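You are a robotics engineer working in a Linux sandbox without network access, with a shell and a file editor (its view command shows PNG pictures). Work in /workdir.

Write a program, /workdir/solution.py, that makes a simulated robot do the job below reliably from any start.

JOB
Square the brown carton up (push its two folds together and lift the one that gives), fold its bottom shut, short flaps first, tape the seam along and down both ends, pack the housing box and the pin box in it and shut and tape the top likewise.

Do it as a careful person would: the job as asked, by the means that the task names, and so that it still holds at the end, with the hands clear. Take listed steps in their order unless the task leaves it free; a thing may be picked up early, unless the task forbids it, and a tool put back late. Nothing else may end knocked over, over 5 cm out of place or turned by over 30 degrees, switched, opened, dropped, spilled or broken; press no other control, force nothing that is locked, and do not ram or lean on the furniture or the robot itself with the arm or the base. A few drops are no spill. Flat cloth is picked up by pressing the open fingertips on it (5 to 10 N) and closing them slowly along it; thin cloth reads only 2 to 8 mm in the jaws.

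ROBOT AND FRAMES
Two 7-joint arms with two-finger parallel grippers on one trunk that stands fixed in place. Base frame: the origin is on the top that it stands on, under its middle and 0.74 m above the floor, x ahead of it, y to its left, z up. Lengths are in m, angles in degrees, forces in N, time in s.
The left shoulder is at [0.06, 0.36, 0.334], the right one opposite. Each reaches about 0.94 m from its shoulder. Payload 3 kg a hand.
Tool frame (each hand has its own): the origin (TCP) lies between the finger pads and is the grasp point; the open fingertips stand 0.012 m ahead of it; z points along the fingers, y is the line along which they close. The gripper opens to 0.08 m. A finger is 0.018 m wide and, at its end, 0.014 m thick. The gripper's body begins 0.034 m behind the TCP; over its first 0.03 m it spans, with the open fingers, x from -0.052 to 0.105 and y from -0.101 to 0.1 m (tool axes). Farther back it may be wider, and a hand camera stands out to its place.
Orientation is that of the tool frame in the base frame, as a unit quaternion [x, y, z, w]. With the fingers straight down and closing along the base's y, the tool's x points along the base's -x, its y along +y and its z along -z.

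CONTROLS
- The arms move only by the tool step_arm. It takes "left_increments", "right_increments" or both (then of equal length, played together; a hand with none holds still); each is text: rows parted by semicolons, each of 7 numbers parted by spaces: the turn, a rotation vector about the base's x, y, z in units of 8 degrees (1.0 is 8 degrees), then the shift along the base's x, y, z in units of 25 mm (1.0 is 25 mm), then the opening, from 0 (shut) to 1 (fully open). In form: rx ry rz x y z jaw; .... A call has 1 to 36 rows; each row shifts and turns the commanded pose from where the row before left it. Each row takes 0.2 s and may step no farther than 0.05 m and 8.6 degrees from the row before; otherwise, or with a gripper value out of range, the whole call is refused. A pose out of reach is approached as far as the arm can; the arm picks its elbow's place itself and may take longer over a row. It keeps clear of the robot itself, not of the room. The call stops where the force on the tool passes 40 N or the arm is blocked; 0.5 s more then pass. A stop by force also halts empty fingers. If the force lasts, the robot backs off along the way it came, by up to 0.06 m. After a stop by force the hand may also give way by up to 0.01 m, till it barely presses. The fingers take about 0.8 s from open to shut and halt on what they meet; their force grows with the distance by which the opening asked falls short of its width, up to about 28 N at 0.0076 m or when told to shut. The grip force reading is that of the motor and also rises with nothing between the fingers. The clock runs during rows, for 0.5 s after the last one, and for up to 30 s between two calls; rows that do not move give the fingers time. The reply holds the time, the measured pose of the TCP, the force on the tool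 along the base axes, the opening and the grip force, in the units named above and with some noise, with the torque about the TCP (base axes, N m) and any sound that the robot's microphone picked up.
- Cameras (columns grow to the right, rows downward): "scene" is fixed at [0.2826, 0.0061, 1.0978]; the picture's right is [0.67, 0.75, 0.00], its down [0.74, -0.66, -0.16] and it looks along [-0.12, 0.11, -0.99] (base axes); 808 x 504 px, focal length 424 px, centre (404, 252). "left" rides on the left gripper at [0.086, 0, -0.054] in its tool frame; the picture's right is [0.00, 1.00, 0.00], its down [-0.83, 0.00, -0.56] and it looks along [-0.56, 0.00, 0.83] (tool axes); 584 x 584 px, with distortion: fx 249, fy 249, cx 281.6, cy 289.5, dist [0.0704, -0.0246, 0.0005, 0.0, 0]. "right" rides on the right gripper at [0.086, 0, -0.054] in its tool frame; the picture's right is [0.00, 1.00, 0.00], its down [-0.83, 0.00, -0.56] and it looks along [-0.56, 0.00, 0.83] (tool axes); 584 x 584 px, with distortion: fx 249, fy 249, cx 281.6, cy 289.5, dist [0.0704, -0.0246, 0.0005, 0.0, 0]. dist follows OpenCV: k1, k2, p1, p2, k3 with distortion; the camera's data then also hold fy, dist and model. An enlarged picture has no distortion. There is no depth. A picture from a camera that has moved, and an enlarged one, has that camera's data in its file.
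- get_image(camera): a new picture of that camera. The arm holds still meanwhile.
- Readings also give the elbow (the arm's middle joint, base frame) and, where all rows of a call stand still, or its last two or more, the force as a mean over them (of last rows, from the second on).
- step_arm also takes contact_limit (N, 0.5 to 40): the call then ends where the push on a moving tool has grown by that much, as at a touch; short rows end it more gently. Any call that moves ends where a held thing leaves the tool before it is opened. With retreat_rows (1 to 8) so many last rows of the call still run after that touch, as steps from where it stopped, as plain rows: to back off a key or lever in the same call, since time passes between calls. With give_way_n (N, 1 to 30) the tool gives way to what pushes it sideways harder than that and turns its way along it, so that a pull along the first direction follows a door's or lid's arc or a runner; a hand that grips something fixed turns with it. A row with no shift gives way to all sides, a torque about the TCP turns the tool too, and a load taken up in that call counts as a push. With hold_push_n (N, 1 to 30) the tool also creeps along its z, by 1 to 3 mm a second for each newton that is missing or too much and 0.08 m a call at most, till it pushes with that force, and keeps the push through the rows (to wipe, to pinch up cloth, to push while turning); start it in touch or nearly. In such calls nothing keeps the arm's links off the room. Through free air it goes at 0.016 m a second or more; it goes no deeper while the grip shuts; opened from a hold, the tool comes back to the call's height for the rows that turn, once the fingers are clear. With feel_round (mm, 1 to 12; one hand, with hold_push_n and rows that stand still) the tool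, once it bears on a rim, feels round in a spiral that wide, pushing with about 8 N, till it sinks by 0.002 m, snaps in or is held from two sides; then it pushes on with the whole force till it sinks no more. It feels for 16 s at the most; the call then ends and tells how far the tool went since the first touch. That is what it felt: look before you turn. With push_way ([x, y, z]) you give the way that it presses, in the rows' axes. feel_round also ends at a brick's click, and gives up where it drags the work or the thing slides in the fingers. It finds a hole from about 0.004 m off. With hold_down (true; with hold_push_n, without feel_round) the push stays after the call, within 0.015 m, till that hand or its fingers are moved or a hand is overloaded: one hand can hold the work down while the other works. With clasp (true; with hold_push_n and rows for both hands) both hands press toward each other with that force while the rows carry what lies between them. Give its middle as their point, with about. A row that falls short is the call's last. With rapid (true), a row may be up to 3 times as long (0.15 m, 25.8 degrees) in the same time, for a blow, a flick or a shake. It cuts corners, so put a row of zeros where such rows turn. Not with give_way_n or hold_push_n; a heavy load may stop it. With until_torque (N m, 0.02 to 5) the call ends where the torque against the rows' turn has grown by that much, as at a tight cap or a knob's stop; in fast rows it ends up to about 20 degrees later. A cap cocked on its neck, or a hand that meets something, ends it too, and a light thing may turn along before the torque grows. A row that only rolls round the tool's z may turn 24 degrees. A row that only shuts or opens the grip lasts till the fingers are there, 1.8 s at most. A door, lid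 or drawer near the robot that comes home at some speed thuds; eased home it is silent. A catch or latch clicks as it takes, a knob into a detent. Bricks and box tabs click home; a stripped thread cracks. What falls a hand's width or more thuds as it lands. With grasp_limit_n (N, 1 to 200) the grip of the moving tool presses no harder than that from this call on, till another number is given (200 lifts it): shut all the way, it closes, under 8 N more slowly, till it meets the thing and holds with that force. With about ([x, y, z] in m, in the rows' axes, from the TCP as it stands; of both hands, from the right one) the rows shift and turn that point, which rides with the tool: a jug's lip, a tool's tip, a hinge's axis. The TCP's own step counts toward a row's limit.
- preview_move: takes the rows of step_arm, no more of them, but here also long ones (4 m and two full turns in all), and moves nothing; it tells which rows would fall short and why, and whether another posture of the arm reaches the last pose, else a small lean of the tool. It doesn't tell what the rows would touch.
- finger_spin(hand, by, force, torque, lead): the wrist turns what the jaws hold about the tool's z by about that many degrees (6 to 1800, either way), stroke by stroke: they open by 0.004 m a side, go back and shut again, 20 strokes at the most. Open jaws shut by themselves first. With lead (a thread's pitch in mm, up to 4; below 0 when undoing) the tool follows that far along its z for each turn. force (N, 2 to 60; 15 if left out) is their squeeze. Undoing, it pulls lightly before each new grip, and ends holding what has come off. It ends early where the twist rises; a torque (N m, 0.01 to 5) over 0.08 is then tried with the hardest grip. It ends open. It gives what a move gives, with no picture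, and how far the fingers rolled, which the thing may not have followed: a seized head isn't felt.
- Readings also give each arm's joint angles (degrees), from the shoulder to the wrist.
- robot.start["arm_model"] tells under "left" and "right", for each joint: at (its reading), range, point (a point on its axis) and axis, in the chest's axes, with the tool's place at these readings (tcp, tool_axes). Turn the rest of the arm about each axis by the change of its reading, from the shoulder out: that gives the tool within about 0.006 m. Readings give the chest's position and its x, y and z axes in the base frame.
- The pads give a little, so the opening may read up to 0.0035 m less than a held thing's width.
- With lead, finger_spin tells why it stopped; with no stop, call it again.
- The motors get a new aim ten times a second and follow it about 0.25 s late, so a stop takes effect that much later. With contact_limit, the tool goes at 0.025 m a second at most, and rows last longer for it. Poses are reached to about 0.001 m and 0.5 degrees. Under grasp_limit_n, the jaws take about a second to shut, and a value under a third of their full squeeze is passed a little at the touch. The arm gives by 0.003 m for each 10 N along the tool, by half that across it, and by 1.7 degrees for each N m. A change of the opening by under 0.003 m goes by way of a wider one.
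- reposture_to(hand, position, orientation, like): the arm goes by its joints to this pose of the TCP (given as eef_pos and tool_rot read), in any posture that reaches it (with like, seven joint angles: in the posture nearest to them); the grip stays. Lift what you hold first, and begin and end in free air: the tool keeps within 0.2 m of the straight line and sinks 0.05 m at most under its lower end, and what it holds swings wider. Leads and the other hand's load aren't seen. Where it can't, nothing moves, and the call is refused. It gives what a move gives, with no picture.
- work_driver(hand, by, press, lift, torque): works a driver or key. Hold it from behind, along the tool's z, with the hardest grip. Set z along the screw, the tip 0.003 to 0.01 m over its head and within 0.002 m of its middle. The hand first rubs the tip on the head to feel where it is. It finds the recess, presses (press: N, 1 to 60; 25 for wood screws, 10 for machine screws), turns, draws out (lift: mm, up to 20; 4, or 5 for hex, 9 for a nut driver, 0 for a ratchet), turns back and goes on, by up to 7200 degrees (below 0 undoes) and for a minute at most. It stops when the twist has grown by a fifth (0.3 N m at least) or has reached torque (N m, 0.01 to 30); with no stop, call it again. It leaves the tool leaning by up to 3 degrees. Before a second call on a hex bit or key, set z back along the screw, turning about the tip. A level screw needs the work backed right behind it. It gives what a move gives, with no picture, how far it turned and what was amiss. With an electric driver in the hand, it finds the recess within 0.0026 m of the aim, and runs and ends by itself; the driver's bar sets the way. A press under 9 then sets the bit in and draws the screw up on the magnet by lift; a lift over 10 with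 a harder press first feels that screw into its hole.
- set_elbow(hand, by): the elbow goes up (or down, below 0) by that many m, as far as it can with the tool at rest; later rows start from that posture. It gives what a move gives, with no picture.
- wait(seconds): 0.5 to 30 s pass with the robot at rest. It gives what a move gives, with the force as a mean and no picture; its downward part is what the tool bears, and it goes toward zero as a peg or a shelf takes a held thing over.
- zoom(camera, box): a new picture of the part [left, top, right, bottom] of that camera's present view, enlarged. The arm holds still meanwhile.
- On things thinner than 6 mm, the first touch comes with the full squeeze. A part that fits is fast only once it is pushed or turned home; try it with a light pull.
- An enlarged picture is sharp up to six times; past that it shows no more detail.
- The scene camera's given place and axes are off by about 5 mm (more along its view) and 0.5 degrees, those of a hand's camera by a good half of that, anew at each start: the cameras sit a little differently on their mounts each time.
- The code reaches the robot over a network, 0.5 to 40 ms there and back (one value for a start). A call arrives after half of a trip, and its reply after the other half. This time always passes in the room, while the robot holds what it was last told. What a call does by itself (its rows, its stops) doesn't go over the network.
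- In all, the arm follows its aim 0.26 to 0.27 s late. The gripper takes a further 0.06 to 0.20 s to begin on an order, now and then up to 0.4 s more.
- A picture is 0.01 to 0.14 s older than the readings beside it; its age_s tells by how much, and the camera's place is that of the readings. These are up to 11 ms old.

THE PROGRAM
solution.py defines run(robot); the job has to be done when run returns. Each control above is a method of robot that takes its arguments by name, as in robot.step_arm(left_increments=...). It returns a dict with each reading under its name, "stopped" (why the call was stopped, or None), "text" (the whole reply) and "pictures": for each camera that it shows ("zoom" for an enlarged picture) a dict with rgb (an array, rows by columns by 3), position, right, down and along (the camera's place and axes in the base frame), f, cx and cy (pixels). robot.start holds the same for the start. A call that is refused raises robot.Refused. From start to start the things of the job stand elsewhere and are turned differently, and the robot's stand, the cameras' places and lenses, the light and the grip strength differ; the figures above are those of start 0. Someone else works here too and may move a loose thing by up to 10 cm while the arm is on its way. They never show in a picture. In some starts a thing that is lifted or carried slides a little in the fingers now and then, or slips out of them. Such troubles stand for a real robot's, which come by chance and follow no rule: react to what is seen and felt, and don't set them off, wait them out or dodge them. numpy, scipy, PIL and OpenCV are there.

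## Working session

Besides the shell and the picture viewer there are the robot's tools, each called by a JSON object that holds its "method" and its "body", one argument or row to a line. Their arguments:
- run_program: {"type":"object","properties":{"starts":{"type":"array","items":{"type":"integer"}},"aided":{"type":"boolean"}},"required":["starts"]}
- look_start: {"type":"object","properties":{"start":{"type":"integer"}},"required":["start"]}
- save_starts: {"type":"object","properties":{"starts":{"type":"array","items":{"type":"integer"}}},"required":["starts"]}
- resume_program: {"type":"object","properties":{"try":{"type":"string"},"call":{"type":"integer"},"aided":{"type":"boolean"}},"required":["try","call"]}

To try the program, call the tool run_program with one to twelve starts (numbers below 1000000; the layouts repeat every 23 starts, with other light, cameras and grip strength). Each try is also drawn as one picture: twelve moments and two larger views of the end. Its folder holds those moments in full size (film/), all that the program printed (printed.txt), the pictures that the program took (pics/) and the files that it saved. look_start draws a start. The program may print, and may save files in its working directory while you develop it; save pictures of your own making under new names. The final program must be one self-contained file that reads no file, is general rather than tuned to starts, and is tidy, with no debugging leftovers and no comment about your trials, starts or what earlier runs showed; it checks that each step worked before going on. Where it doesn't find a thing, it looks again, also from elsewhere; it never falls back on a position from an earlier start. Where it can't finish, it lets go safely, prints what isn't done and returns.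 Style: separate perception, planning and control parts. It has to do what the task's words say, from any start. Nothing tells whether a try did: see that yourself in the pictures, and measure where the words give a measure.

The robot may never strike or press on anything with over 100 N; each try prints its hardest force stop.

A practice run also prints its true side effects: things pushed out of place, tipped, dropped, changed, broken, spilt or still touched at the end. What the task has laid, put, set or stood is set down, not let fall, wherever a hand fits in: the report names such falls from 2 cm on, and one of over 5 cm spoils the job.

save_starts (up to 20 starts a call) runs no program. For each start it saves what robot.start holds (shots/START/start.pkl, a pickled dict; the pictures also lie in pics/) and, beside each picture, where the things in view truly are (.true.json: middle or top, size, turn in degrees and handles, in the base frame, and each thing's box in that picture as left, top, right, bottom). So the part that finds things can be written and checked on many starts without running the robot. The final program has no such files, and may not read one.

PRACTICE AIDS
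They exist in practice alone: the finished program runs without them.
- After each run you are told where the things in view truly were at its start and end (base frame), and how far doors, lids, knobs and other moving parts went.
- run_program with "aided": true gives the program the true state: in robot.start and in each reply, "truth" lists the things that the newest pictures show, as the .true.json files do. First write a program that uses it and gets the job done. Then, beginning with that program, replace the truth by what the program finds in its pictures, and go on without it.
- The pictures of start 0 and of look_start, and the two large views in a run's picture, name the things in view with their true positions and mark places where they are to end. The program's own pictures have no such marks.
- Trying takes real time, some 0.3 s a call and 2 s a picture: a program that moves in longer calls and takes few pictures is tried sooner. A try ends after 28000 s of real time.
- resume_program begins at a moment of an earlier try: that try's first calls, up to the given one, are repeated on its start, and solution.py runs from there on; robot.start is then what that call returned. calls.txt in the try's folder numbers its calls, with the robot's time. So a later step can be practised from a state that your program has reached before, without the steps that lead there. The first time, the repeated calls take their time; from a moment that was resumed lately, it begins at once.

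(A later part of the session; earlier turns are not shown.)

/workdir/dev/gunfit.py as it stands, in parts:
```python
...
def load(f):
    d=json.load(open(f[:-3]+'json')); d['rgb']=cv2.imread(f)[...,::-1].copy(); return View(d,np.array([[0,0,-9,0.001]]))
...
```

View /workdir/view/a.png

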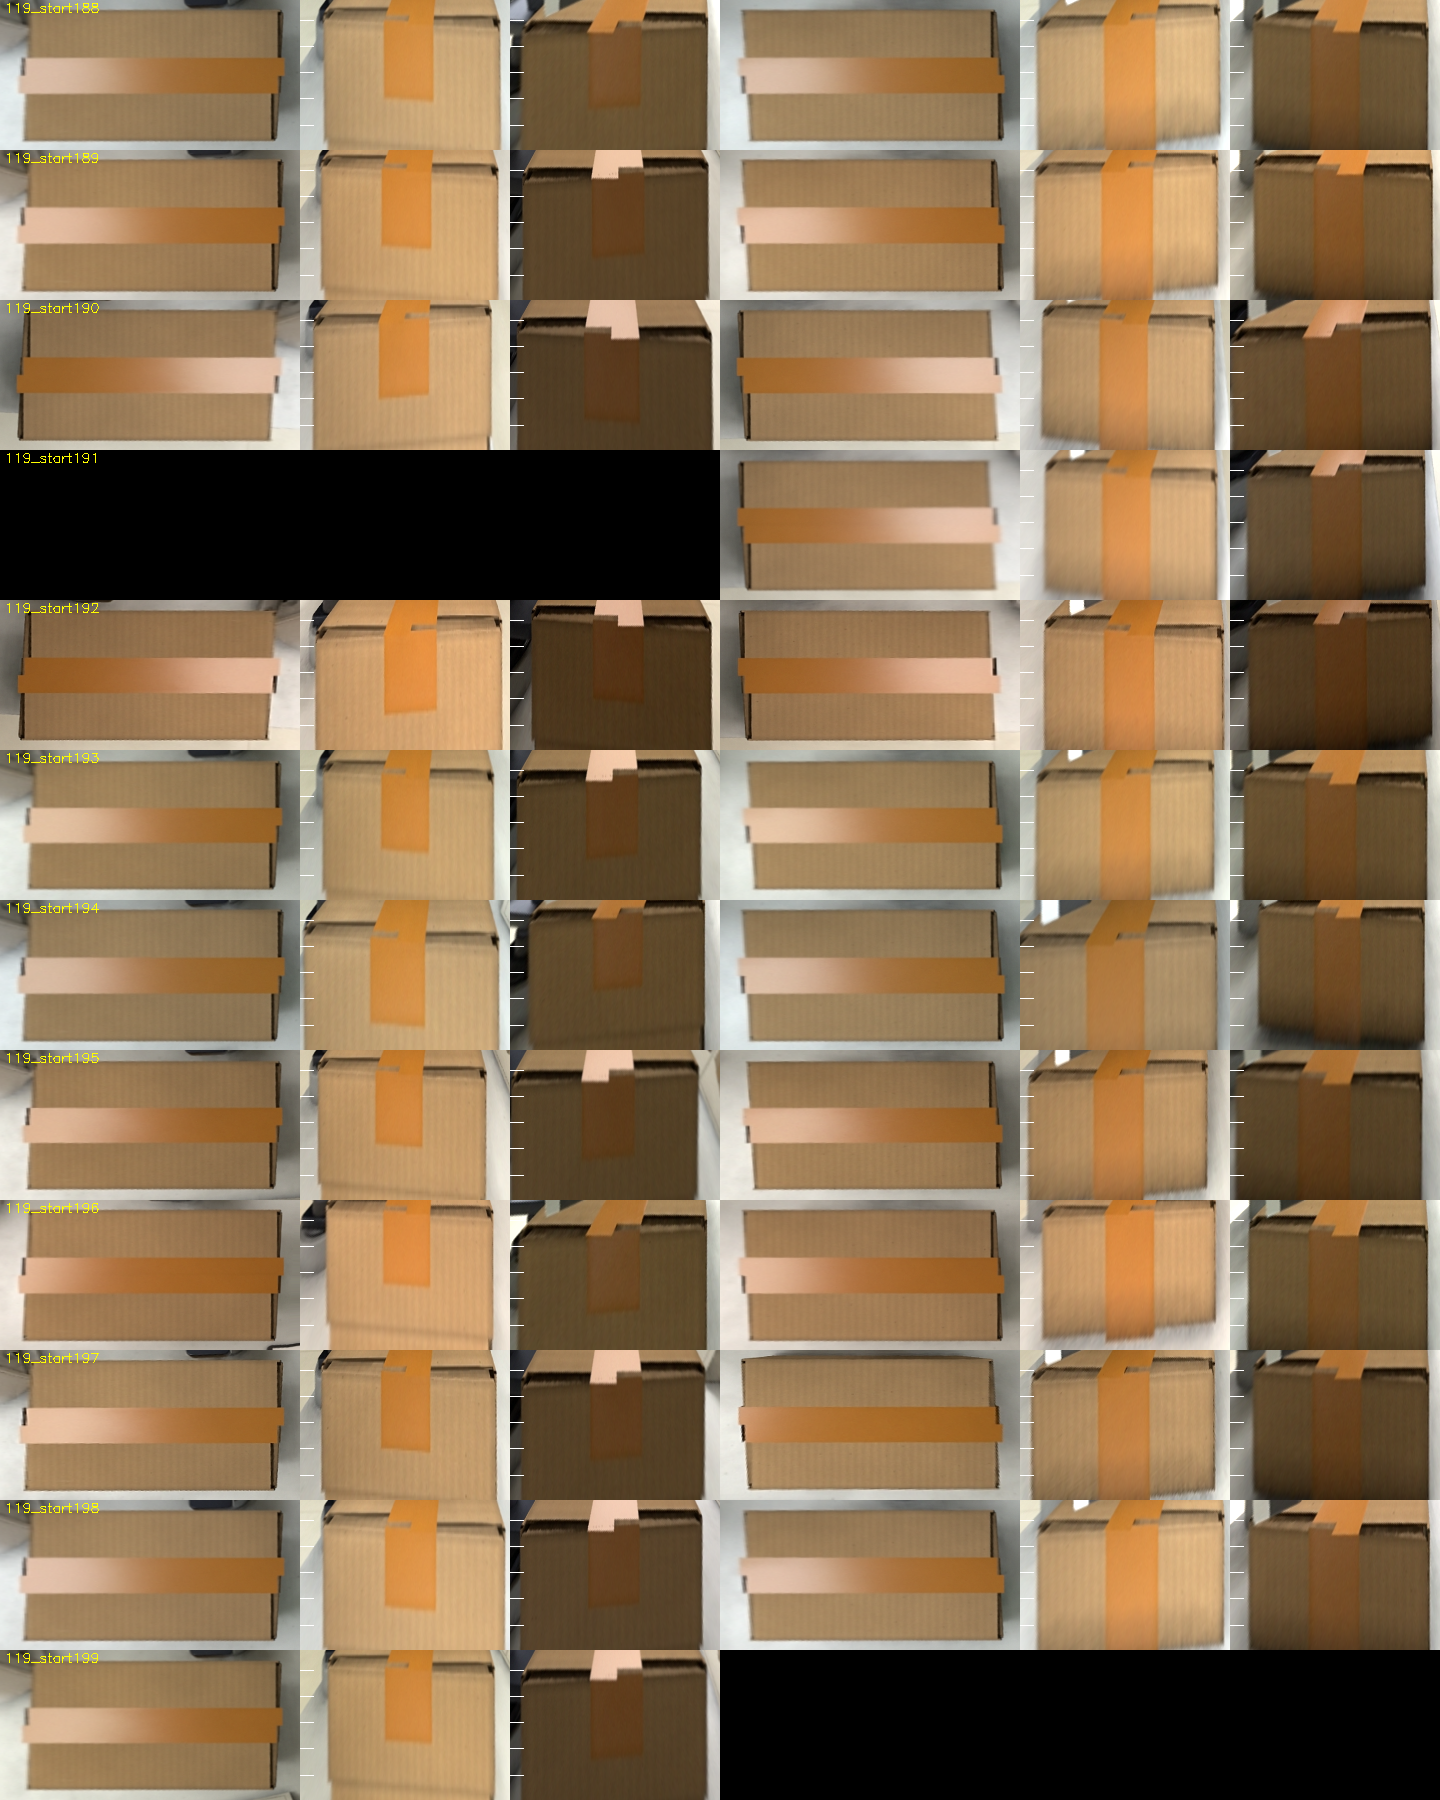

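View /workdir/view/b.png

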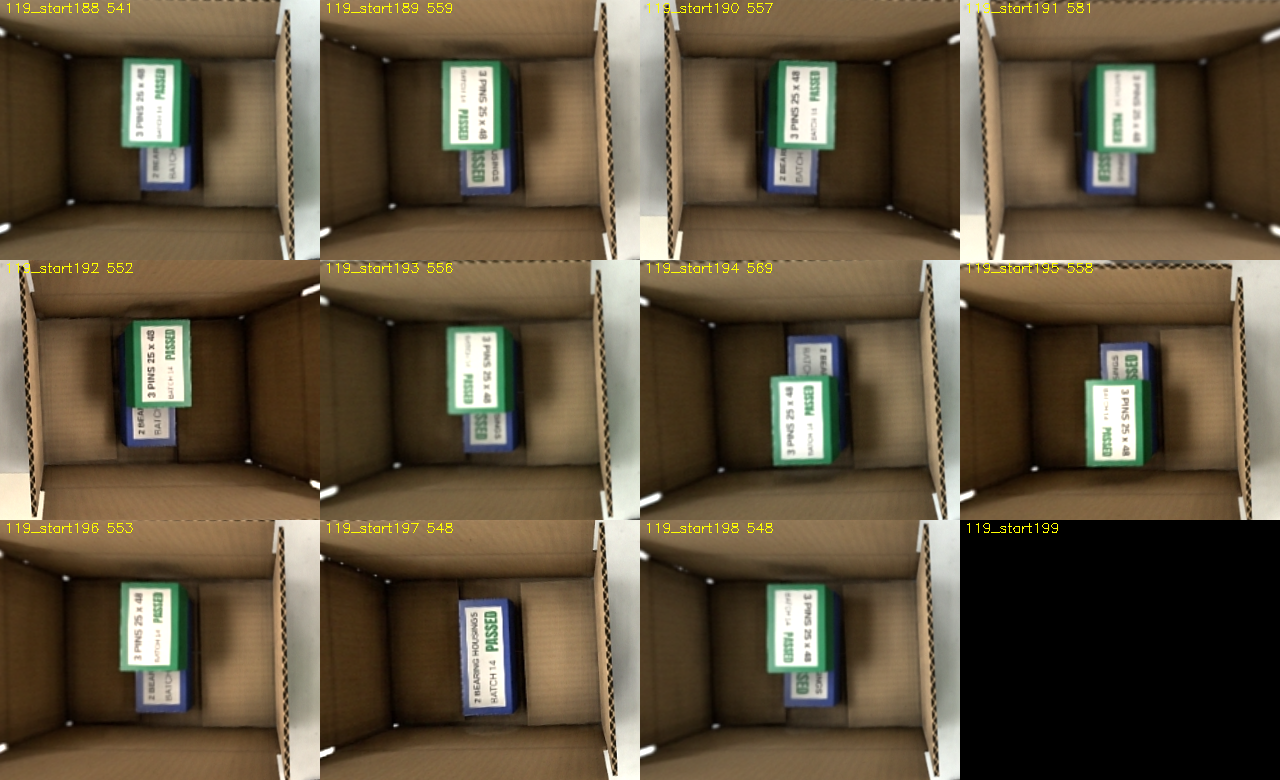

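```bash
cd /workdir && cat dev/ends.py; echo ------; cat dev/packed.py; ls runs/119_start196
```

```text
"""ends.py run_dir_prefixes... : rectified seam and end walls of both tapings, one row a start"""
import sys,json,glob,os; sys.path.insert(0,'/workdir/dev')
from main import *
from PIL import Image
def load(f):
    p=json.load(open(f)); p['rgb']=np.array(Image.open(f[:-4]+'png').convert('RGB')); return View(p,np.zeros((0,4)))
def rect(v,c,P):
    Q=carry_points(c.frame,P.reshape(-1,3)).reshape(P.shape)
    im=np.stack([v.read(v.rgb[...,k].astype(float),Q) for k in range(3)],-1)
    return np.clip(im*235/max(np.percentile(im,99),120),0,255).astype(np.uint8)
S=0.00095
def row(run):
    fs=sorted(glob.glob(run+'/pics/*.json'),key=lambda f:int(os.path.basename(f).split('_')[0])); J=[json.load(open(f)) for f in fs]; out=[]
    for middle in (OPEN_END,UPRIGHT_MIDDLE):
        z=middle+SHUT_END+0.134
        I=[i for i in range(10,len(fs)-1) if all(abs(J[k]['position'][2]-z)<0.006 and 0.15<abs(J[k]['position'][1])<0.32 and abs(J[k]['along'][1])>0.45 for k in (i,i+1))]
        if not I: out+=[np.zeros((150,720,3),np.uint8)]; continue
        i=I[-1]; v=load(fs[i-1]); y=(J[i]['position'][1]+J[i+1]['position'][1])/2
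        c,m=fit_carton(v,Carton(0.19,y,0,middle).shut)
        u,w=np.meshgrid(np.arange(-150,150)*S,np.arange(-75,75)*S*1.4); ims=[rect(v,c,np.stack([w,u,np.full_like(u,c.top)],-1))]
        for k in (i,i+1):
            end=np.sign(J[k]['position'][1]-y); u,d=np.meshgrid(np.arange(-105,105)*S,np.arange(-20,130)*S*0.8)
            im=rect(load(fs[k]),c,np.stack([u,np.full_like(u,end*0.124),c.top-d],-1))
            for cm in range(0,10,2): im[20+int(cm/100/S/0.8),:14]=255
            ims.append(im)
        out+=ims
    im=np.ascontiguousarray(np.hstack(out)); cv2.putText(im,run.split('/')[-1],(4,12),0,0.45,(255,255,0),1); return im
runs=[r for a in sys.argv[1:] for r in sorted(glob.glob(f'/workdir/runs/{a}*'))]
Image.fromarray(np.vstack([row(r) for r in runs])).save('/workdir/view/a.png')
------
"""packed.py NNN: the last view into the open carton of each try"""
import sys,json,glob,os; sys.path.insert(0,'/workdir/dev')
from main import *
from PIL import Image
tiles=[]
for run in sorted(glob.glob(f'/workdir/runs/{sys.argv[1]}_*')):
    fs=sorted(glob.glob(run+'/pics/*.json'),key=lambda f:int(os.path.basename(f).split('_')[0])); best=None
    for f in fs[len(fs)//2:]:
        p=json.load(open(f)); p['rgb']=np.array(Image.open(f[:-4]+'png').convert('RGB')); v=View(p,np.zeros((0,4)))
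        u,w=np.meshgrid(np.arange(-160,160)*0.001,np.arange(-130,130)*0.001); P=np.stack([0.2+w,u,np.full_like(u,0.06)],-1)
        inner=P[70:190,60:260]; g,b=(v.read(v.mask(c),inner).mean() for c in('green','blue'))
        if v.framed(inner).all() and min(g,b)>0.02:
            best=np.stack([v.read(v.rgb[...,k].astype(float),P) for k in range(3)],-1),f
            break
    im=np.zeros((260,320,3),np.uint8) if best is None else np.ascontiguousarray(np.clip(best[0]*235/np.percentile(best[0],97),0,255).astype(np.uint8))
    cv2.putText(im,run.split('/')[-1]+(' '+os.path.basename(best[1])[:3] if best else ''),(4,12),0,0.45,(255,255,0),1); tiles.append(im)
tiles+=[tiles[0]*0]*(-len(tiles)%4)
Image.fromarray(np.vstack([np.hstack(tiles[i:i+4]) for i in range(0,len(tiles),4)])).save('/workdir/view/b.png')
calls.txt
film
film.png
pics
printed.txt
solution.py
```

```bash
cd /workdir && for s in 191 197 199 196; do echo "== $s"; cat runs/119_start$s/printed.txt; done; python3 - <<'E'
import json,glob,os
for s in (191,):
    fs=sorted(glob.glob(f'/workdir/runs/119_start{s}/pics/*.json'),key=lambda f:int(os.path.basename(f).split('_')[0]))
    for f in fs:
        p=json.load(open(f))
        print(os.path.basename(f),[round(x,3) for x in p['position']],[round(x,2) for x in p['along']])
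E
```

```text
== 191
The carton is packed and taped.
== 197
While trying to tape the top: a thing slipped out of the fingers.
The carton is packed and taped.
== 199
While trying to pack the boxes: a thing slipped out of the fingers.
While trying to pack the boxes: the pin box is out of reach.
While trying to pack the boxes: the pin box is out of reach.
While trying to pack the boxes: the pin box is out of reach.
While trying to pack the boxes: the pin box is out of reach.
While trying to pack the boxes: the pin box is out of reach.
While trying to pack the boxes: the pin box is out of reach.
While trying to pack the boxes: the pin box is out of reach.
Not done: pack the boxes; fold the top's short flaps; fold the top's long flaps; tape the top.
== 196
While trying to turn the carton upright: a hand met something beside the carton.
While trying to fold the top's long flaps: a flap did not follow the fingertips.
While trying to tape the top: the tape does not come off the roll as it should.
The carton is packed and taped.
000_left.json [0.525, 0.282, 0.373] [0.56, -0.0, -0.83]
000_scene.json [0.295, 0.159, 1.117] [-0.2, -0.04, -0.98]
000_right.json [0.415, -0.124, 0.39] [0.56, -0.0, -0.83]
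006_left.json [0.233, 0.131, 0.573] [0.56, 0.0, -0.83]
012_left.json [0.356, 0.361, 0.534] [-0.56, -0.0, -0.83]
015_right.json [0.234, -0.13, 0.574] [0.56, 0.0, -0.83]
021_right.json [0.356, -0.36, 0.535] [-0.56, -0.0, -0.83]
029_right.json [0.336, -0.121, 0.354] [-0.5, 0.25, -0.83]
032_right.json [0.181, -0.043, 0.356] [0.5, -0.26, -0.83]
039_left.json [0.182, -0.043, 0.354] [0.5, -0.25, -0.83]
042_left.json [0.337, -0.119, 0.354] [-0.5, 0.24, -0.83]
051_left.json [0.134, -0.216, 0.217] [0.55, 0.13, -0.83]
068_left.json [0.083, -0.08, 0.171] [-0.49, -0.56, -0.67]
081_left.json [0.179, -0.068, 0.228] [0.14, -0.54, -0.83]
096_right.json [0.182, -0.392, 0.505] [0.4, 0.39, -0.83]
100_right.json [0.22, 0.127, 0.414] [-0.4, 0.4, -0.83]
115_right.json [0.31, -0.046, 0.414] [-0.4, 0.4, -0.83]
141_right.json [0.31, 0.104, 0.415] [-0.39, -0.39, -0.83]
192_right.json [0.476, -0.036, 0.445] [-0.56, -0.0, -0.83]
194_right.json [0.332, -0.393, 0.505] [-0.4, 0.4, -0.83]
222_right.json [0.275, -0.075, 0.498] [-0.4, 0.4, -0.83]
225_right.json [0.275, -0.075, 0.498] [-0.4, 0.4, -0.83]
237_right.json [0.306, 0.0, 0.498] [-0.56, 0.0, -0.83]
255_left.json [0.203, 0.107, 0.496] [0.0, -0.56, -0.83]
268_left.json [0.31, 0.013, 0.496] [-0.57, 0.0, -0.82]
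286_right.json [0.097, 0.011, 0.497] [0.57, -0.0, -0.82]
301_right.json [0.309, 0.001, 0.498] [-0.56, 0.0, -0.83]
316_right.json [0.099, 0.0, 0.497] [0.56, -0.0, -0.83]
320_right.json [0.097, -0.0, 0.498] [0.56, -0.0, -0.83]
333_right.json [0.2, -0.057, 0.498] [-0.0, 0.56, -0.83]
354_left.json [0.116, 0.646, 0.414] [0.0, -0.56, -0.83]
452_right.json [0.2, -0.058, 0.498] [0.0, 0.56, -0.83]
460_right.json [0.188, 0.308, 0.326] [0.27, -0.49, -0.83]
468_left.json [0.217, -0.145, 0.324] [0.2, 0.53, -0.83]
474_right.json [0.2, -0.025, 0.498] [0.0, 0.56, -0.83]
483_right.json [0.2, -0.107, 0.497] [0.0, 0.56, -0.83]
493_right.json [0.2, -0.107, 0.498] [0.0, 0.56, -0.83]
502_right.json [0.2, -0.107, 0.498] [-0.0, 0.56, -0.83]
511_right.json [0.2, -0.107, 0.497] [0.0, 0.57, -0.82]
513_right.json [0.182, -0.393, 0.504] [0.4, 0.4, -0.82]
534_right.json [0.125, -0.075, 0.414] [0.4, 0.39, -0.83]
537_right.json [0.128, -0.076, 0.413] [0.4, 0.4, -0.83]
543_left.json [0.182, -0.271, 0.218] [0.56, 0.0, -0.83]
556_right.json [0.202, -0.107, 0.414] [0.0, 0.56, -0.83]
559_right.json [0.201, -0.105, 0.414] [0.0, 0.56, -0.83]
566_left.json [0.347, -0.361, 0.227] [-0.56, -0.01, -0.83]
581_right.json [0.201, -0.105, 0.413] [0.0, 0.56, -0.83]
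583_right.json [0.202, -0.105, 0.414] [0.0, 0.56, -0.83]
595_right.json [0.308, 0.001, 0.414] [-0.56, 0.0, -0.83]
612_left.json [0.204, 0.103, 0.411] [-0.0, -0.56, -0.83]
623_left.json [0.096, -0.002, 0.412] [0.56, 0.0, -0.83]
641_right.json [0.096, -0.001, 0.414] [0.56, -0.01, -0.83]
656_right.json [0.31, -0.005, 0.414] [-0.56, 0.0, -0.83]
670_right.json [0.1, -0.005, 0.414] [0.56, 0.0, -0.83]
673_right.json [0.097, -0.005, 0.413] [0.56, -0.0, -0.83]
686_right.json [0.19, -0.056, 0.414] [-0.0, 0.56, -0.83]
696_right.json [0.19, -0.056, 0.415] [0.01, 0.56, -0.83]
716_left.json [0.115, 0.646, 0.413] [0.0, -0.56, -0.83]
802_right.json [0.192, -0.062, 0.413] [0.0, 0.56, -0.83]
806_right.json [0.275, 0.272, 0.241] [-0.25, -0.51, -0.82]
813_left.json [0.261, -0.183, 0.24] [-0.22, 0.52, -0.83]
```

View /workdir/runs/119_start197/film.png

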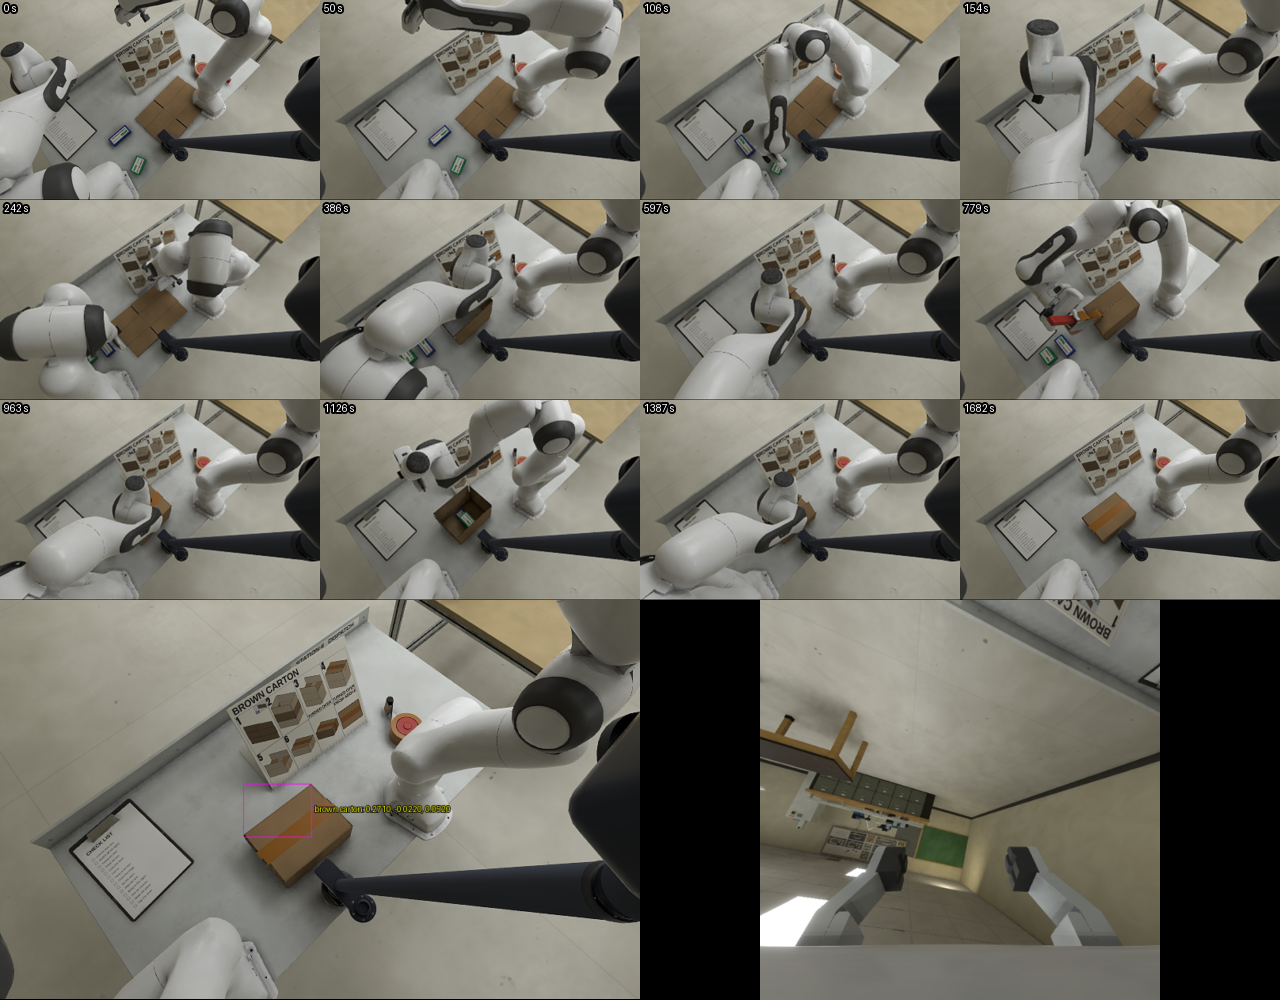

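View /workdir/runs/119_start199/film.png

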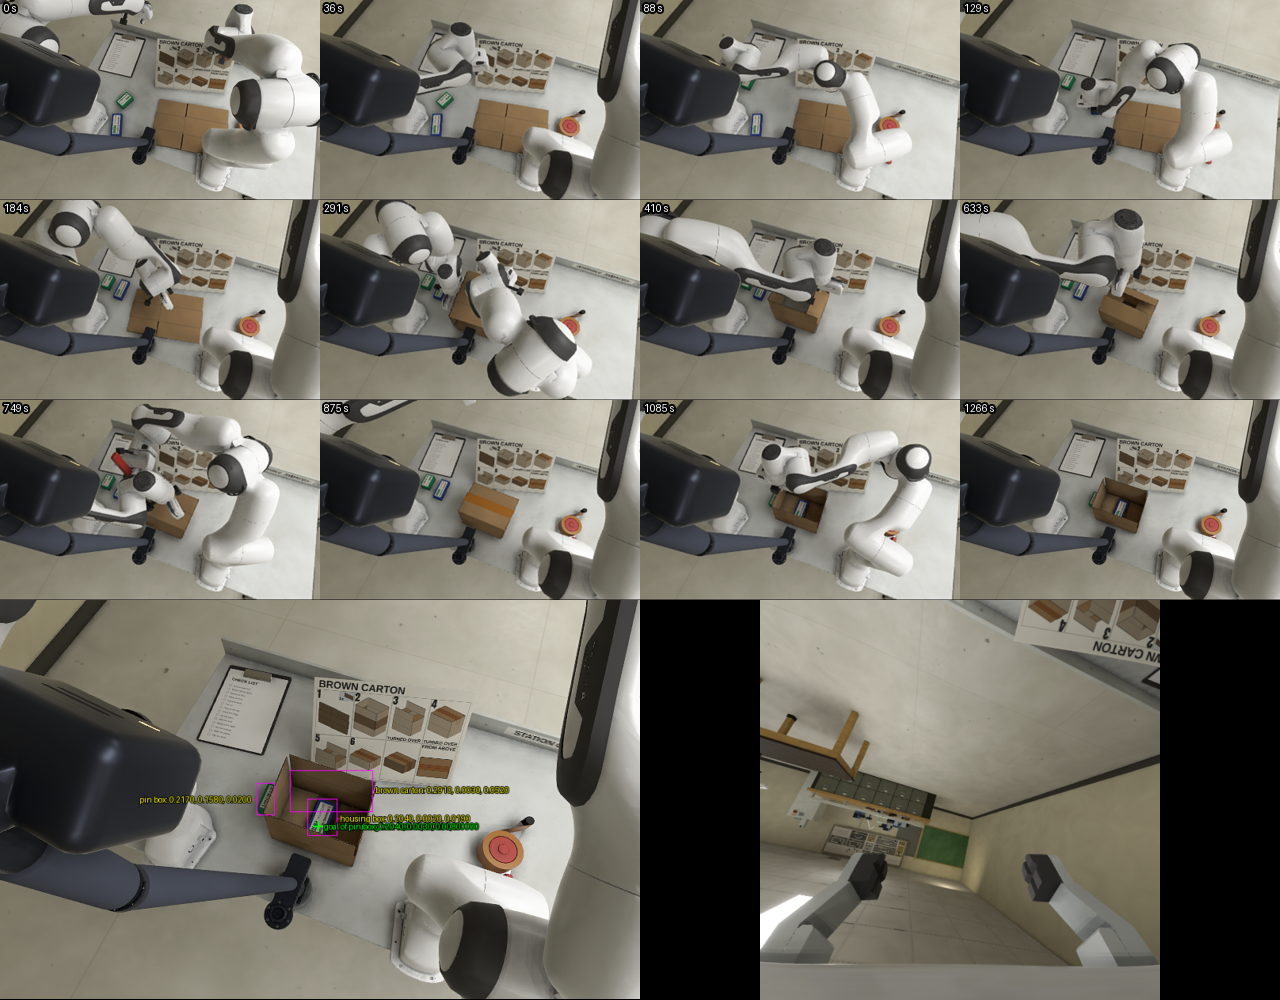

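```bash
cd /workdir && python3 - <<'E'
from PIL import Image
import numpy as np
r='/workdir/runs/119_start191/pics/'
ims=[np.array(Image.open(r+n).convert('RGB')) for n in ('452_right.png','460_right.png','468_left.png')]
Image.fromarray(np.hstack(ims)).save('/workdir/view/a1.png')
E
wc -l solution.py src/*; cat dev/build.py; grep -n "out of reach" -r src
```

```text
  2061 solution.py
   252 src/a_base.py
    95 src/b_shapes.py
   313 src/c_see.py
   183 src/d_plan.py
   244 src/e_ways.py
   154 src/f_control.py
   190 src/g_bench.py
   616 src/h_job.py
  4108 total
import glob,sys
def source(): return '\n\n'.join(open(f).read() for f in sorted(glob.glob('/workdir/src/[a-z]_*.py')))
if __name__=='__main__':
    s=source(); open('/workdir/dev/main.py','w').write(s); compile(s,'main','exec')
    if len(sys.argv)>1: open('/workdir/solution.py','w').write(s)
src/f_control.py:33:        if exact and "out of reach" in reply["text"]:
src/h_job.py:152:        raise Trouble(f"the {name} is out of reach")
src/h_job.py:576:        raise Trouble("the tape gun is out of reach")
```

View /workdir/view/a1.png

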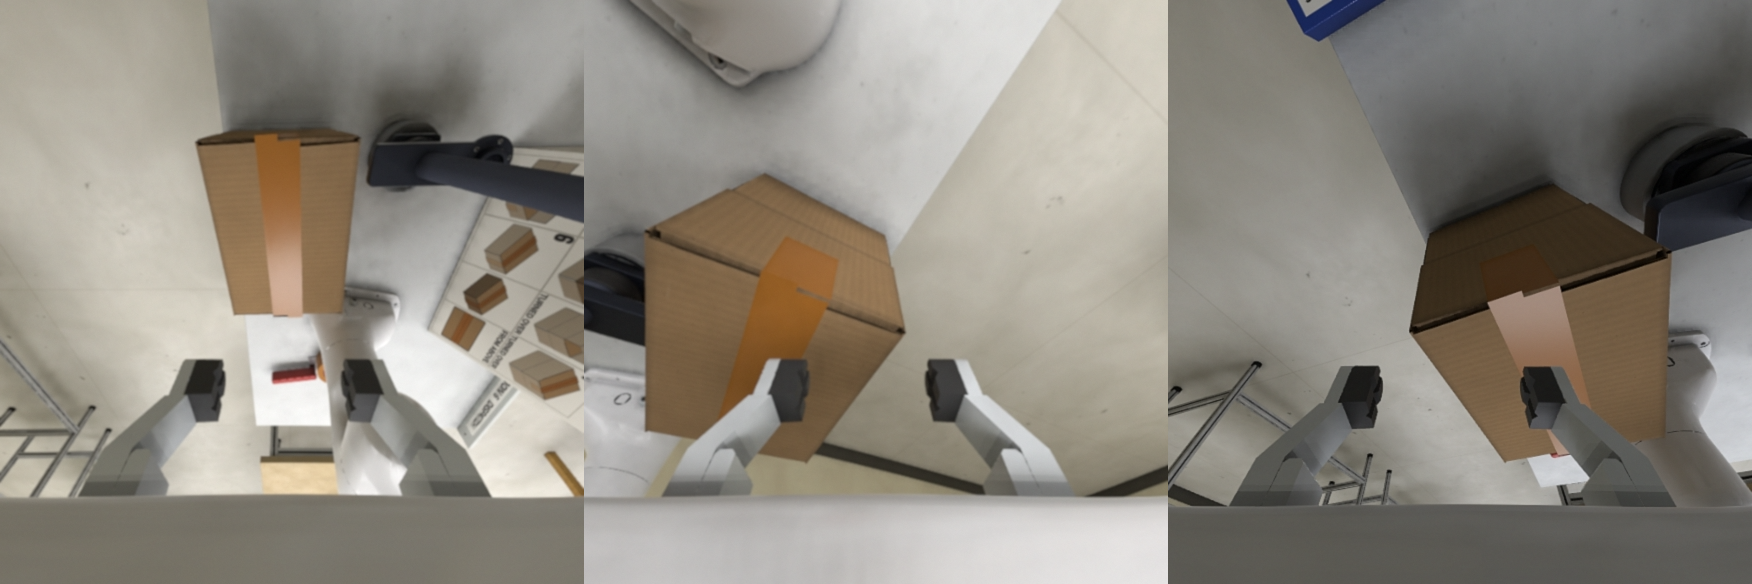

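```bash
cd /workdir && sed -n 1,260p src/h_job.py
```

```text
# ======================================================================================
# The job: its steps
# ======================================================================================

WORK_X = 0.2                             # the carton is worked on here, between the arms and clear of the post
ASIDE = {"housing box": (0.25, 0.268), "pin box": (0.265, 0.367)}      # on the side away from the gun
TAPING_PLACES = ((0.2, 0.05, 2), (0.19, 0.05, -2.5), (0.18, 0.024, -2.2))     # x, y toward the gun's side, and yaw
OVERBEND = 136                           # the walls keep square once they have been this far
PINCH = 0.011                            # the jaws' aim as they crease a short flap
HOLD = 11                                # N with which the free hand holds the carton for the tape
TEAR = 0.17                              # tape that is drawn out this far parts


class Job:
    """Each step begins from what the bench knows, so it can be taken up again after a trouble."""

    def __init__(self, robot):
        self.rig = Rig(robot)
        self.room, self.bench = self.rig.room, Bench(self.rig)
        self.gun_home = None             # where the gun belongs, while it is away from there
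        self.gun_room = 0.4              # the least score of a grip at which the gun is not slid to a better place
        self.packed = set()              # the boxes in the carton

    @property
    def side(self):
        return self.bench.side

    @property
    def carton(self):
        return self.bench.carton

    def steps(self):
        return [("look the table over", self.survey),
                ("set the boxes aside", self.park_boxes),
                ("square the carton up", self.square_up),
                ("stand it bottom up", self.stand_up),
                ("fold the bottom's short flaps", self.fold_short_flaps),
                ("fold the bottom's long flaps", self.fold_long_flaps),
                ("tape the bottom", self.tape),
                ("turn the carton upright", self.turn_upright),
                ("pack the boxes", self.pack_boxes),
                ("fold the top's short flaps", self.fold_short_flaps),
                ("fold the top's long flaps", self.fold_long_flaps),
                ("tape the top", self.tape)]

    def do(self):
        steps = self.steps()
        while steps and self.attempt(*steps[0]):
            del steps[0]
        with suppress(Trouble):
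            self.rig.rest(LEFT, RIGHT)
        print("Not done: " + "; ".join(name for name, _ in steps) + "." if steps else "The carton is packed and taped.")

    def attempt(self, name, step):
        for _ in range(8):
            try:
                step()
                return True
            except Trouble as trouble:
                print(f"While trying to {name}: {trouble}.")
                self.let_go()
        return False

    def let_go(self):
        """Opens the hands a little and lifts them clear. The tape gun is put back first."""
        rig = self.rig
        if self.holds_gun():
            with suppress(Trouble):
                self.break_off()
        free = [-self.side] if self.holds_gun() else list(ARM_NAME)
        for arm in free:
            self.room.loads[arm] = NO_LOAD
            with suppress(Trouble):
                if rig.opening(arm) > 0.004:
                    rig.set_jaws({arm: min(max(rig.opening(arm) + 0.012, 0.06), JAW_SPAN)})
                if rig.tool(arm)[2, 3] < 0.3:
                    rig.shift(arm, Z * min(0.32 - rig.tool(arm)[2, 3], 0.18), stride=0.01, exact=False)
        for arm in free:
            with suppress(Trouble):
                rig.rest(arm)

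    def survey(self):
        self.rig.go({arm: [raised(self.rig.tool(arm), max(0.48 - self.rig.tool(arm)[2, 3], 0))] for arm in ARM_NAME},
                    stride=0.04, exact=False)
        self.rig.rest(LEFT, RIGHT)
        self.bench.survey()
        for arm in (-self.side, self.side):
            if arm not in self.rig.corrections:
                self.bench.true_camera(arm)

    def drag(self, arm, way, force=6, reach=0.02):
        """Follows a drag way with the fingertips pressed on the thing."""
        rig = self.rig
        if rig.go({arm: [way[0], raised(way[1], 0.012)]}, stride=0.01, contact_limit=10) or not rig.feel(arm, -Z * reach):
            raise Trouble("the fingertips did not find what they were to drag")
        rig.bear(arm, -Z, force)
        rig.bear(arm, -Z, force, way[1:-1], rest=1, stride=0.01, swing=2.5)
        rig.shift(arm, way[-1][:3, 3] - way[-2][:3, 3])

    # ---- the boxes

    def aside(self, name):
        return mirrored(flat_pose(*ASIDE[name], 0), -self.side)

    def astray(self, name):
        return np.linalg.norm(difference(self.bench.frames[name], self.aside(name))[0])

    def park_boxes(self):
        for name in sorted(BOX_SIZE, key=lambda name: -self.bench.frames[name][0, 3]):
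            if self.astray(name) > 0.01:
                self.carry_box(name, self.aside(name), 0.045)

    def keep_boxes_aside(self):
        """Makes sure of the room beside the carton before the hands work low down there."""
        self.bench.find_boxes(-self.side, np.mean([self.aside(name)[:2, 3] for name in BOX_SIZE], 0))
        for name in [*BOX_SIZE] * 2:
            if self.astray(name) > 0.025:
                self.slide_box(name, self.aside(name))
        self.rig.rest(self.side)

    def pack_boxes(self):
        bench = self.bench
        for name in sorted(set(BOX_SIZE) - self.packed, key=lambda name: bench.sizes[name][2]):
            floor = max([BOARD] + [bench.top(box) for box in self.packed if abs(bench.in_carton(box)[1]) < 0.025])
            for _ in range(3):
                if bench.find_packed(name, floor):
                    break
                self.rig.rest(-self.side)
                self.carry_box(name, raised(self.carton.frame, floor), self.carton.middle + OPEN_END + 0.015, narrow=True)
            else:
                raise Trouble(f"the {name} does not lie in the carton")
            self.packed.add(name)

    def reach_box(self, name, goal, height, narrow):
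        """Brings the hand over a box and returns the way to carry it. Where the hand has no room, room is made first."""
        bench, arm, touch = self.bench, self.side, (name, "table") + (CARTON, *self.packed) * narrow

        def grip_ways(frame):
            return [way for way in box_ways(frame, bench.sizes[name], goal, height, narrow)
                    if best_score(self.room, arm, [way[:2]], (name, "table")) > 0]

        for _ in range(5):
            if best_score(self.room, arm, grip_ways(bench.frames[name]), touch) > 0.08:
                self.rig.set_jaws({arm: JAW_SPAN - 0.004})
                if way := bench.approach(arm, name, grip_ways, touch):
                    return way
            elif narrow:
                box = max(set(BOX_SIZE) - self.packed, key=self.astray)
                self.slide_box(box, self.aside(box))
            else:
                self.slide_box(name, flat_pose(WORK_X, np.clip(bench.frames[name][1, 3], -0.15, 0.15), 0))
        raise Trouble(f"the {name} is out of reach")

    def slide_box(self, name, place):
        def ways(frame):
            return slide_ways(frame, bench.sizes[name], place)

        bench, arm, touch = self.bench, self.side, (name, "table")
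        self.rig.rest(-arm)
        if best_score(self.room, arm, ways(bench.frames[name]), touch) > 0 and (way := bench.approach(arm, name, ways, touch)):
            self.rig.set_jaws({arm: 0})
            self.drag(arm, way)
            bench.put(name, moved(bench.frames[name], way[-2][:3, 3] - way[1][:3, 3]))

    def carry_box(self, name, goal, height, narrow=False):
        rig, arm = self.rig, self.side
        above, pick, lifted, over, put, away = self.reach_box(name, goal, height, narrow)
        width = self.bench.sizes[name][1]
        rig.go({arm: [above]}, rest=3)
        if rig.go({arm: [pick]}, stride=0.005, contact_limit=6):
            raise Trouble(f"a finger met something beside the {name}")
        rig.set_jaws({arm: 0}, rest=6)
        if abs(rig.opening(arm) + 0.002 - width) > 0.005:
            raise Trouble(f"the fingers missed the {name}")
        try:
            self.set_down(arm, [lifted, over], put, max([0] + [self.bench.top(box) - goal[2, 3] for box in self.packed]))
        except Blocked:
            self.set_down(arm, [raised(rig.tool(arm), lifted[2, 3] - rig.tool(arm)[2, 3]), lifted], pick)
            raise
        rig.set_jaws({arm: width + 0.01})
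        self.bench.put(name, goal)
        rig.go({arm: [raised(put, 0.03), away]}, stride=0.012)

    def set_down(self, arm, way, end, clutter=0):
        """Takes what the hand holds along a way, and lowers it till it stands: at the end, or on `clutter` that high."""
        self.rig.go({arm: [*way, raised(end, clutter + HOVER)]}, stride=0.015)
        if not self.rig.feel(arm, -Z * (clutter + HOVER + 0.012)):
            raise Blocked("a held thing found no ground")

    # ---- squaring up

    def square_up(self):
        self.keep_boxes_aside()
        if self.bench.tube is None or self.bench.find_tube() < 25:
            self.draw_flat_carton()
        if self.bench.opening < 78:
            self.raise_walls(self.bench.opening)
            self.rig.rest(self.side)
            self.bench.find_tube()
        if abs(self.bench.opening - 90) > 12:
            raise Trouble("the carton does not stay square")

    def draw_flat_carton(self):
        side, arm, bench = self.side, -self.side, self.bench
        goal, to_tube = flat_pose(WORK_X + 0.005, side * (WIDTH / 2 - 0.055), 0), pose(-Y * side * WIDTH / 2)
        frame = bench.look_at(arm, CARTON) if bench.tube is None else bench.tube @ np.linalg.inv(to_tube)
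        for tries in range(5):
            if steps_between(frame, goal, 0.008 + 0.002 * tries, 2 + tries / 2) == 1:
                return bench.put_tube(frame @ to_tube, 2)
            if steps_between(frame, goal, 0.045, 35) == 1:
                self.align_flat_carton([frame, goal])
            else:
                frames = [frame, flat_pose(WORK_X, 0.6 * frame[1, 3] + 0.4 * goal[1, 3], 0), goal]
                presses = [press_pose(x, -side * y, 3 * BOARD, yaw)
                           for x in (0, 0.05) for y in (0.05, 0.11) for yaw in range(0, 360, 90)]
                way = self.rig.begin(arm, [drag_way(press, frames) for press in presses], (CARTON, "table"))
                self.rig.set_jaws({arm: JAW_SPAN})
                self.drag(arm, way)
            bench.put(CARTON, goal)
            frame = bench.look_at(arm, CARTON)
        raise Trouble("the flat carton does not come to the middle")

    def align_flat_carton(self, frames):
        """One hand can draw the flat carton along, but it takes two to turn it."""
        rig = self.rig
        ways = rig.begin_both({arm: align_ways(arm, self.side, frames) for arm in ARM_NAME}, (CARTON, "table"))
        rig.set_jaws(dict.fromkeys(ARM_NAME, 0))
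        rig.go({arm: [raised(way[1], 0.012)] for arm, way in ways.items()}, stride=0.01, contact_limit=10)
        if not all(rig.feel(arm, -Z * 0.024, force=5) for arm in ARM_NAME):
            raise Trouble("the fingertips did not find the flat carton")
        rig.play({arm: [raised(way[1], 0.002), *way[1:]] for arm, way in ways.items()}, stride=0.006)
        rig.rest(self.side)

    def raise_walls(self, first):
        """Pushes the two folds together and lifts the one that gives, from an opening to past square."""
        rig, side = self.rig, self.side
        tube = moved(self.bench.tube, -side * slid(first))

        def ways(*stations):
            return {arm: [tube @ mirrored(hand(*station), side) for station in stations]
                    for arm, hand in ((-side, stop_pose), (side, lift_pose))}

        openings = [first] + [opening for opening in (5, 10, 20, *range(30, 70, 5), 70, 80, 93) if opening > first]
        plan = ways((first, -0.015), *((opening, 0) for opening in openings))
        plan[side] += ways((110, 0), (OVERBEND, 0))[side]
        rig.begin_both({arm: [[raised(way[0], 0.05), *way]] for arm, way in plan.items()}, (CARTON, "table"))
        rig.set_jaws({-side: 0.06, side: 0})
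        if rig.go({arm: way[:1] for arm, way in plan.items()}, stride=0.005, contact_limit=8):
            raise Trouble("a hand came down on the carton")
        squeeze, needed = 0.002, 21 if first < 25 else 2
        rig.go(ways((first, squeeze)), stride=0.004, rest=3)
        while (force := side * rig.force(side)[1]) < needed:
            if squeeze > 0.016:
                raise Trouble("the hands found no carton between them")
            step = np.clip((needed + 3 - force) / 5000, 0.0005, 0.003)
            rig.play(ways((first, squeeze), (first, squeeze + step)), rest=3)
            squeeze += step
        eased = np.diff(np.interp(openings, (5, 10, 20, 30, 40, 50), (0, 0.0005, 0.002, 0.004, 0.004, 0.002)))
        for start, end, ease in zip(openings, openings[1:], eased):
            step = np.clip((8 - force) / 2500, -0.002, 0.002) * (start >= 30) - ease
```

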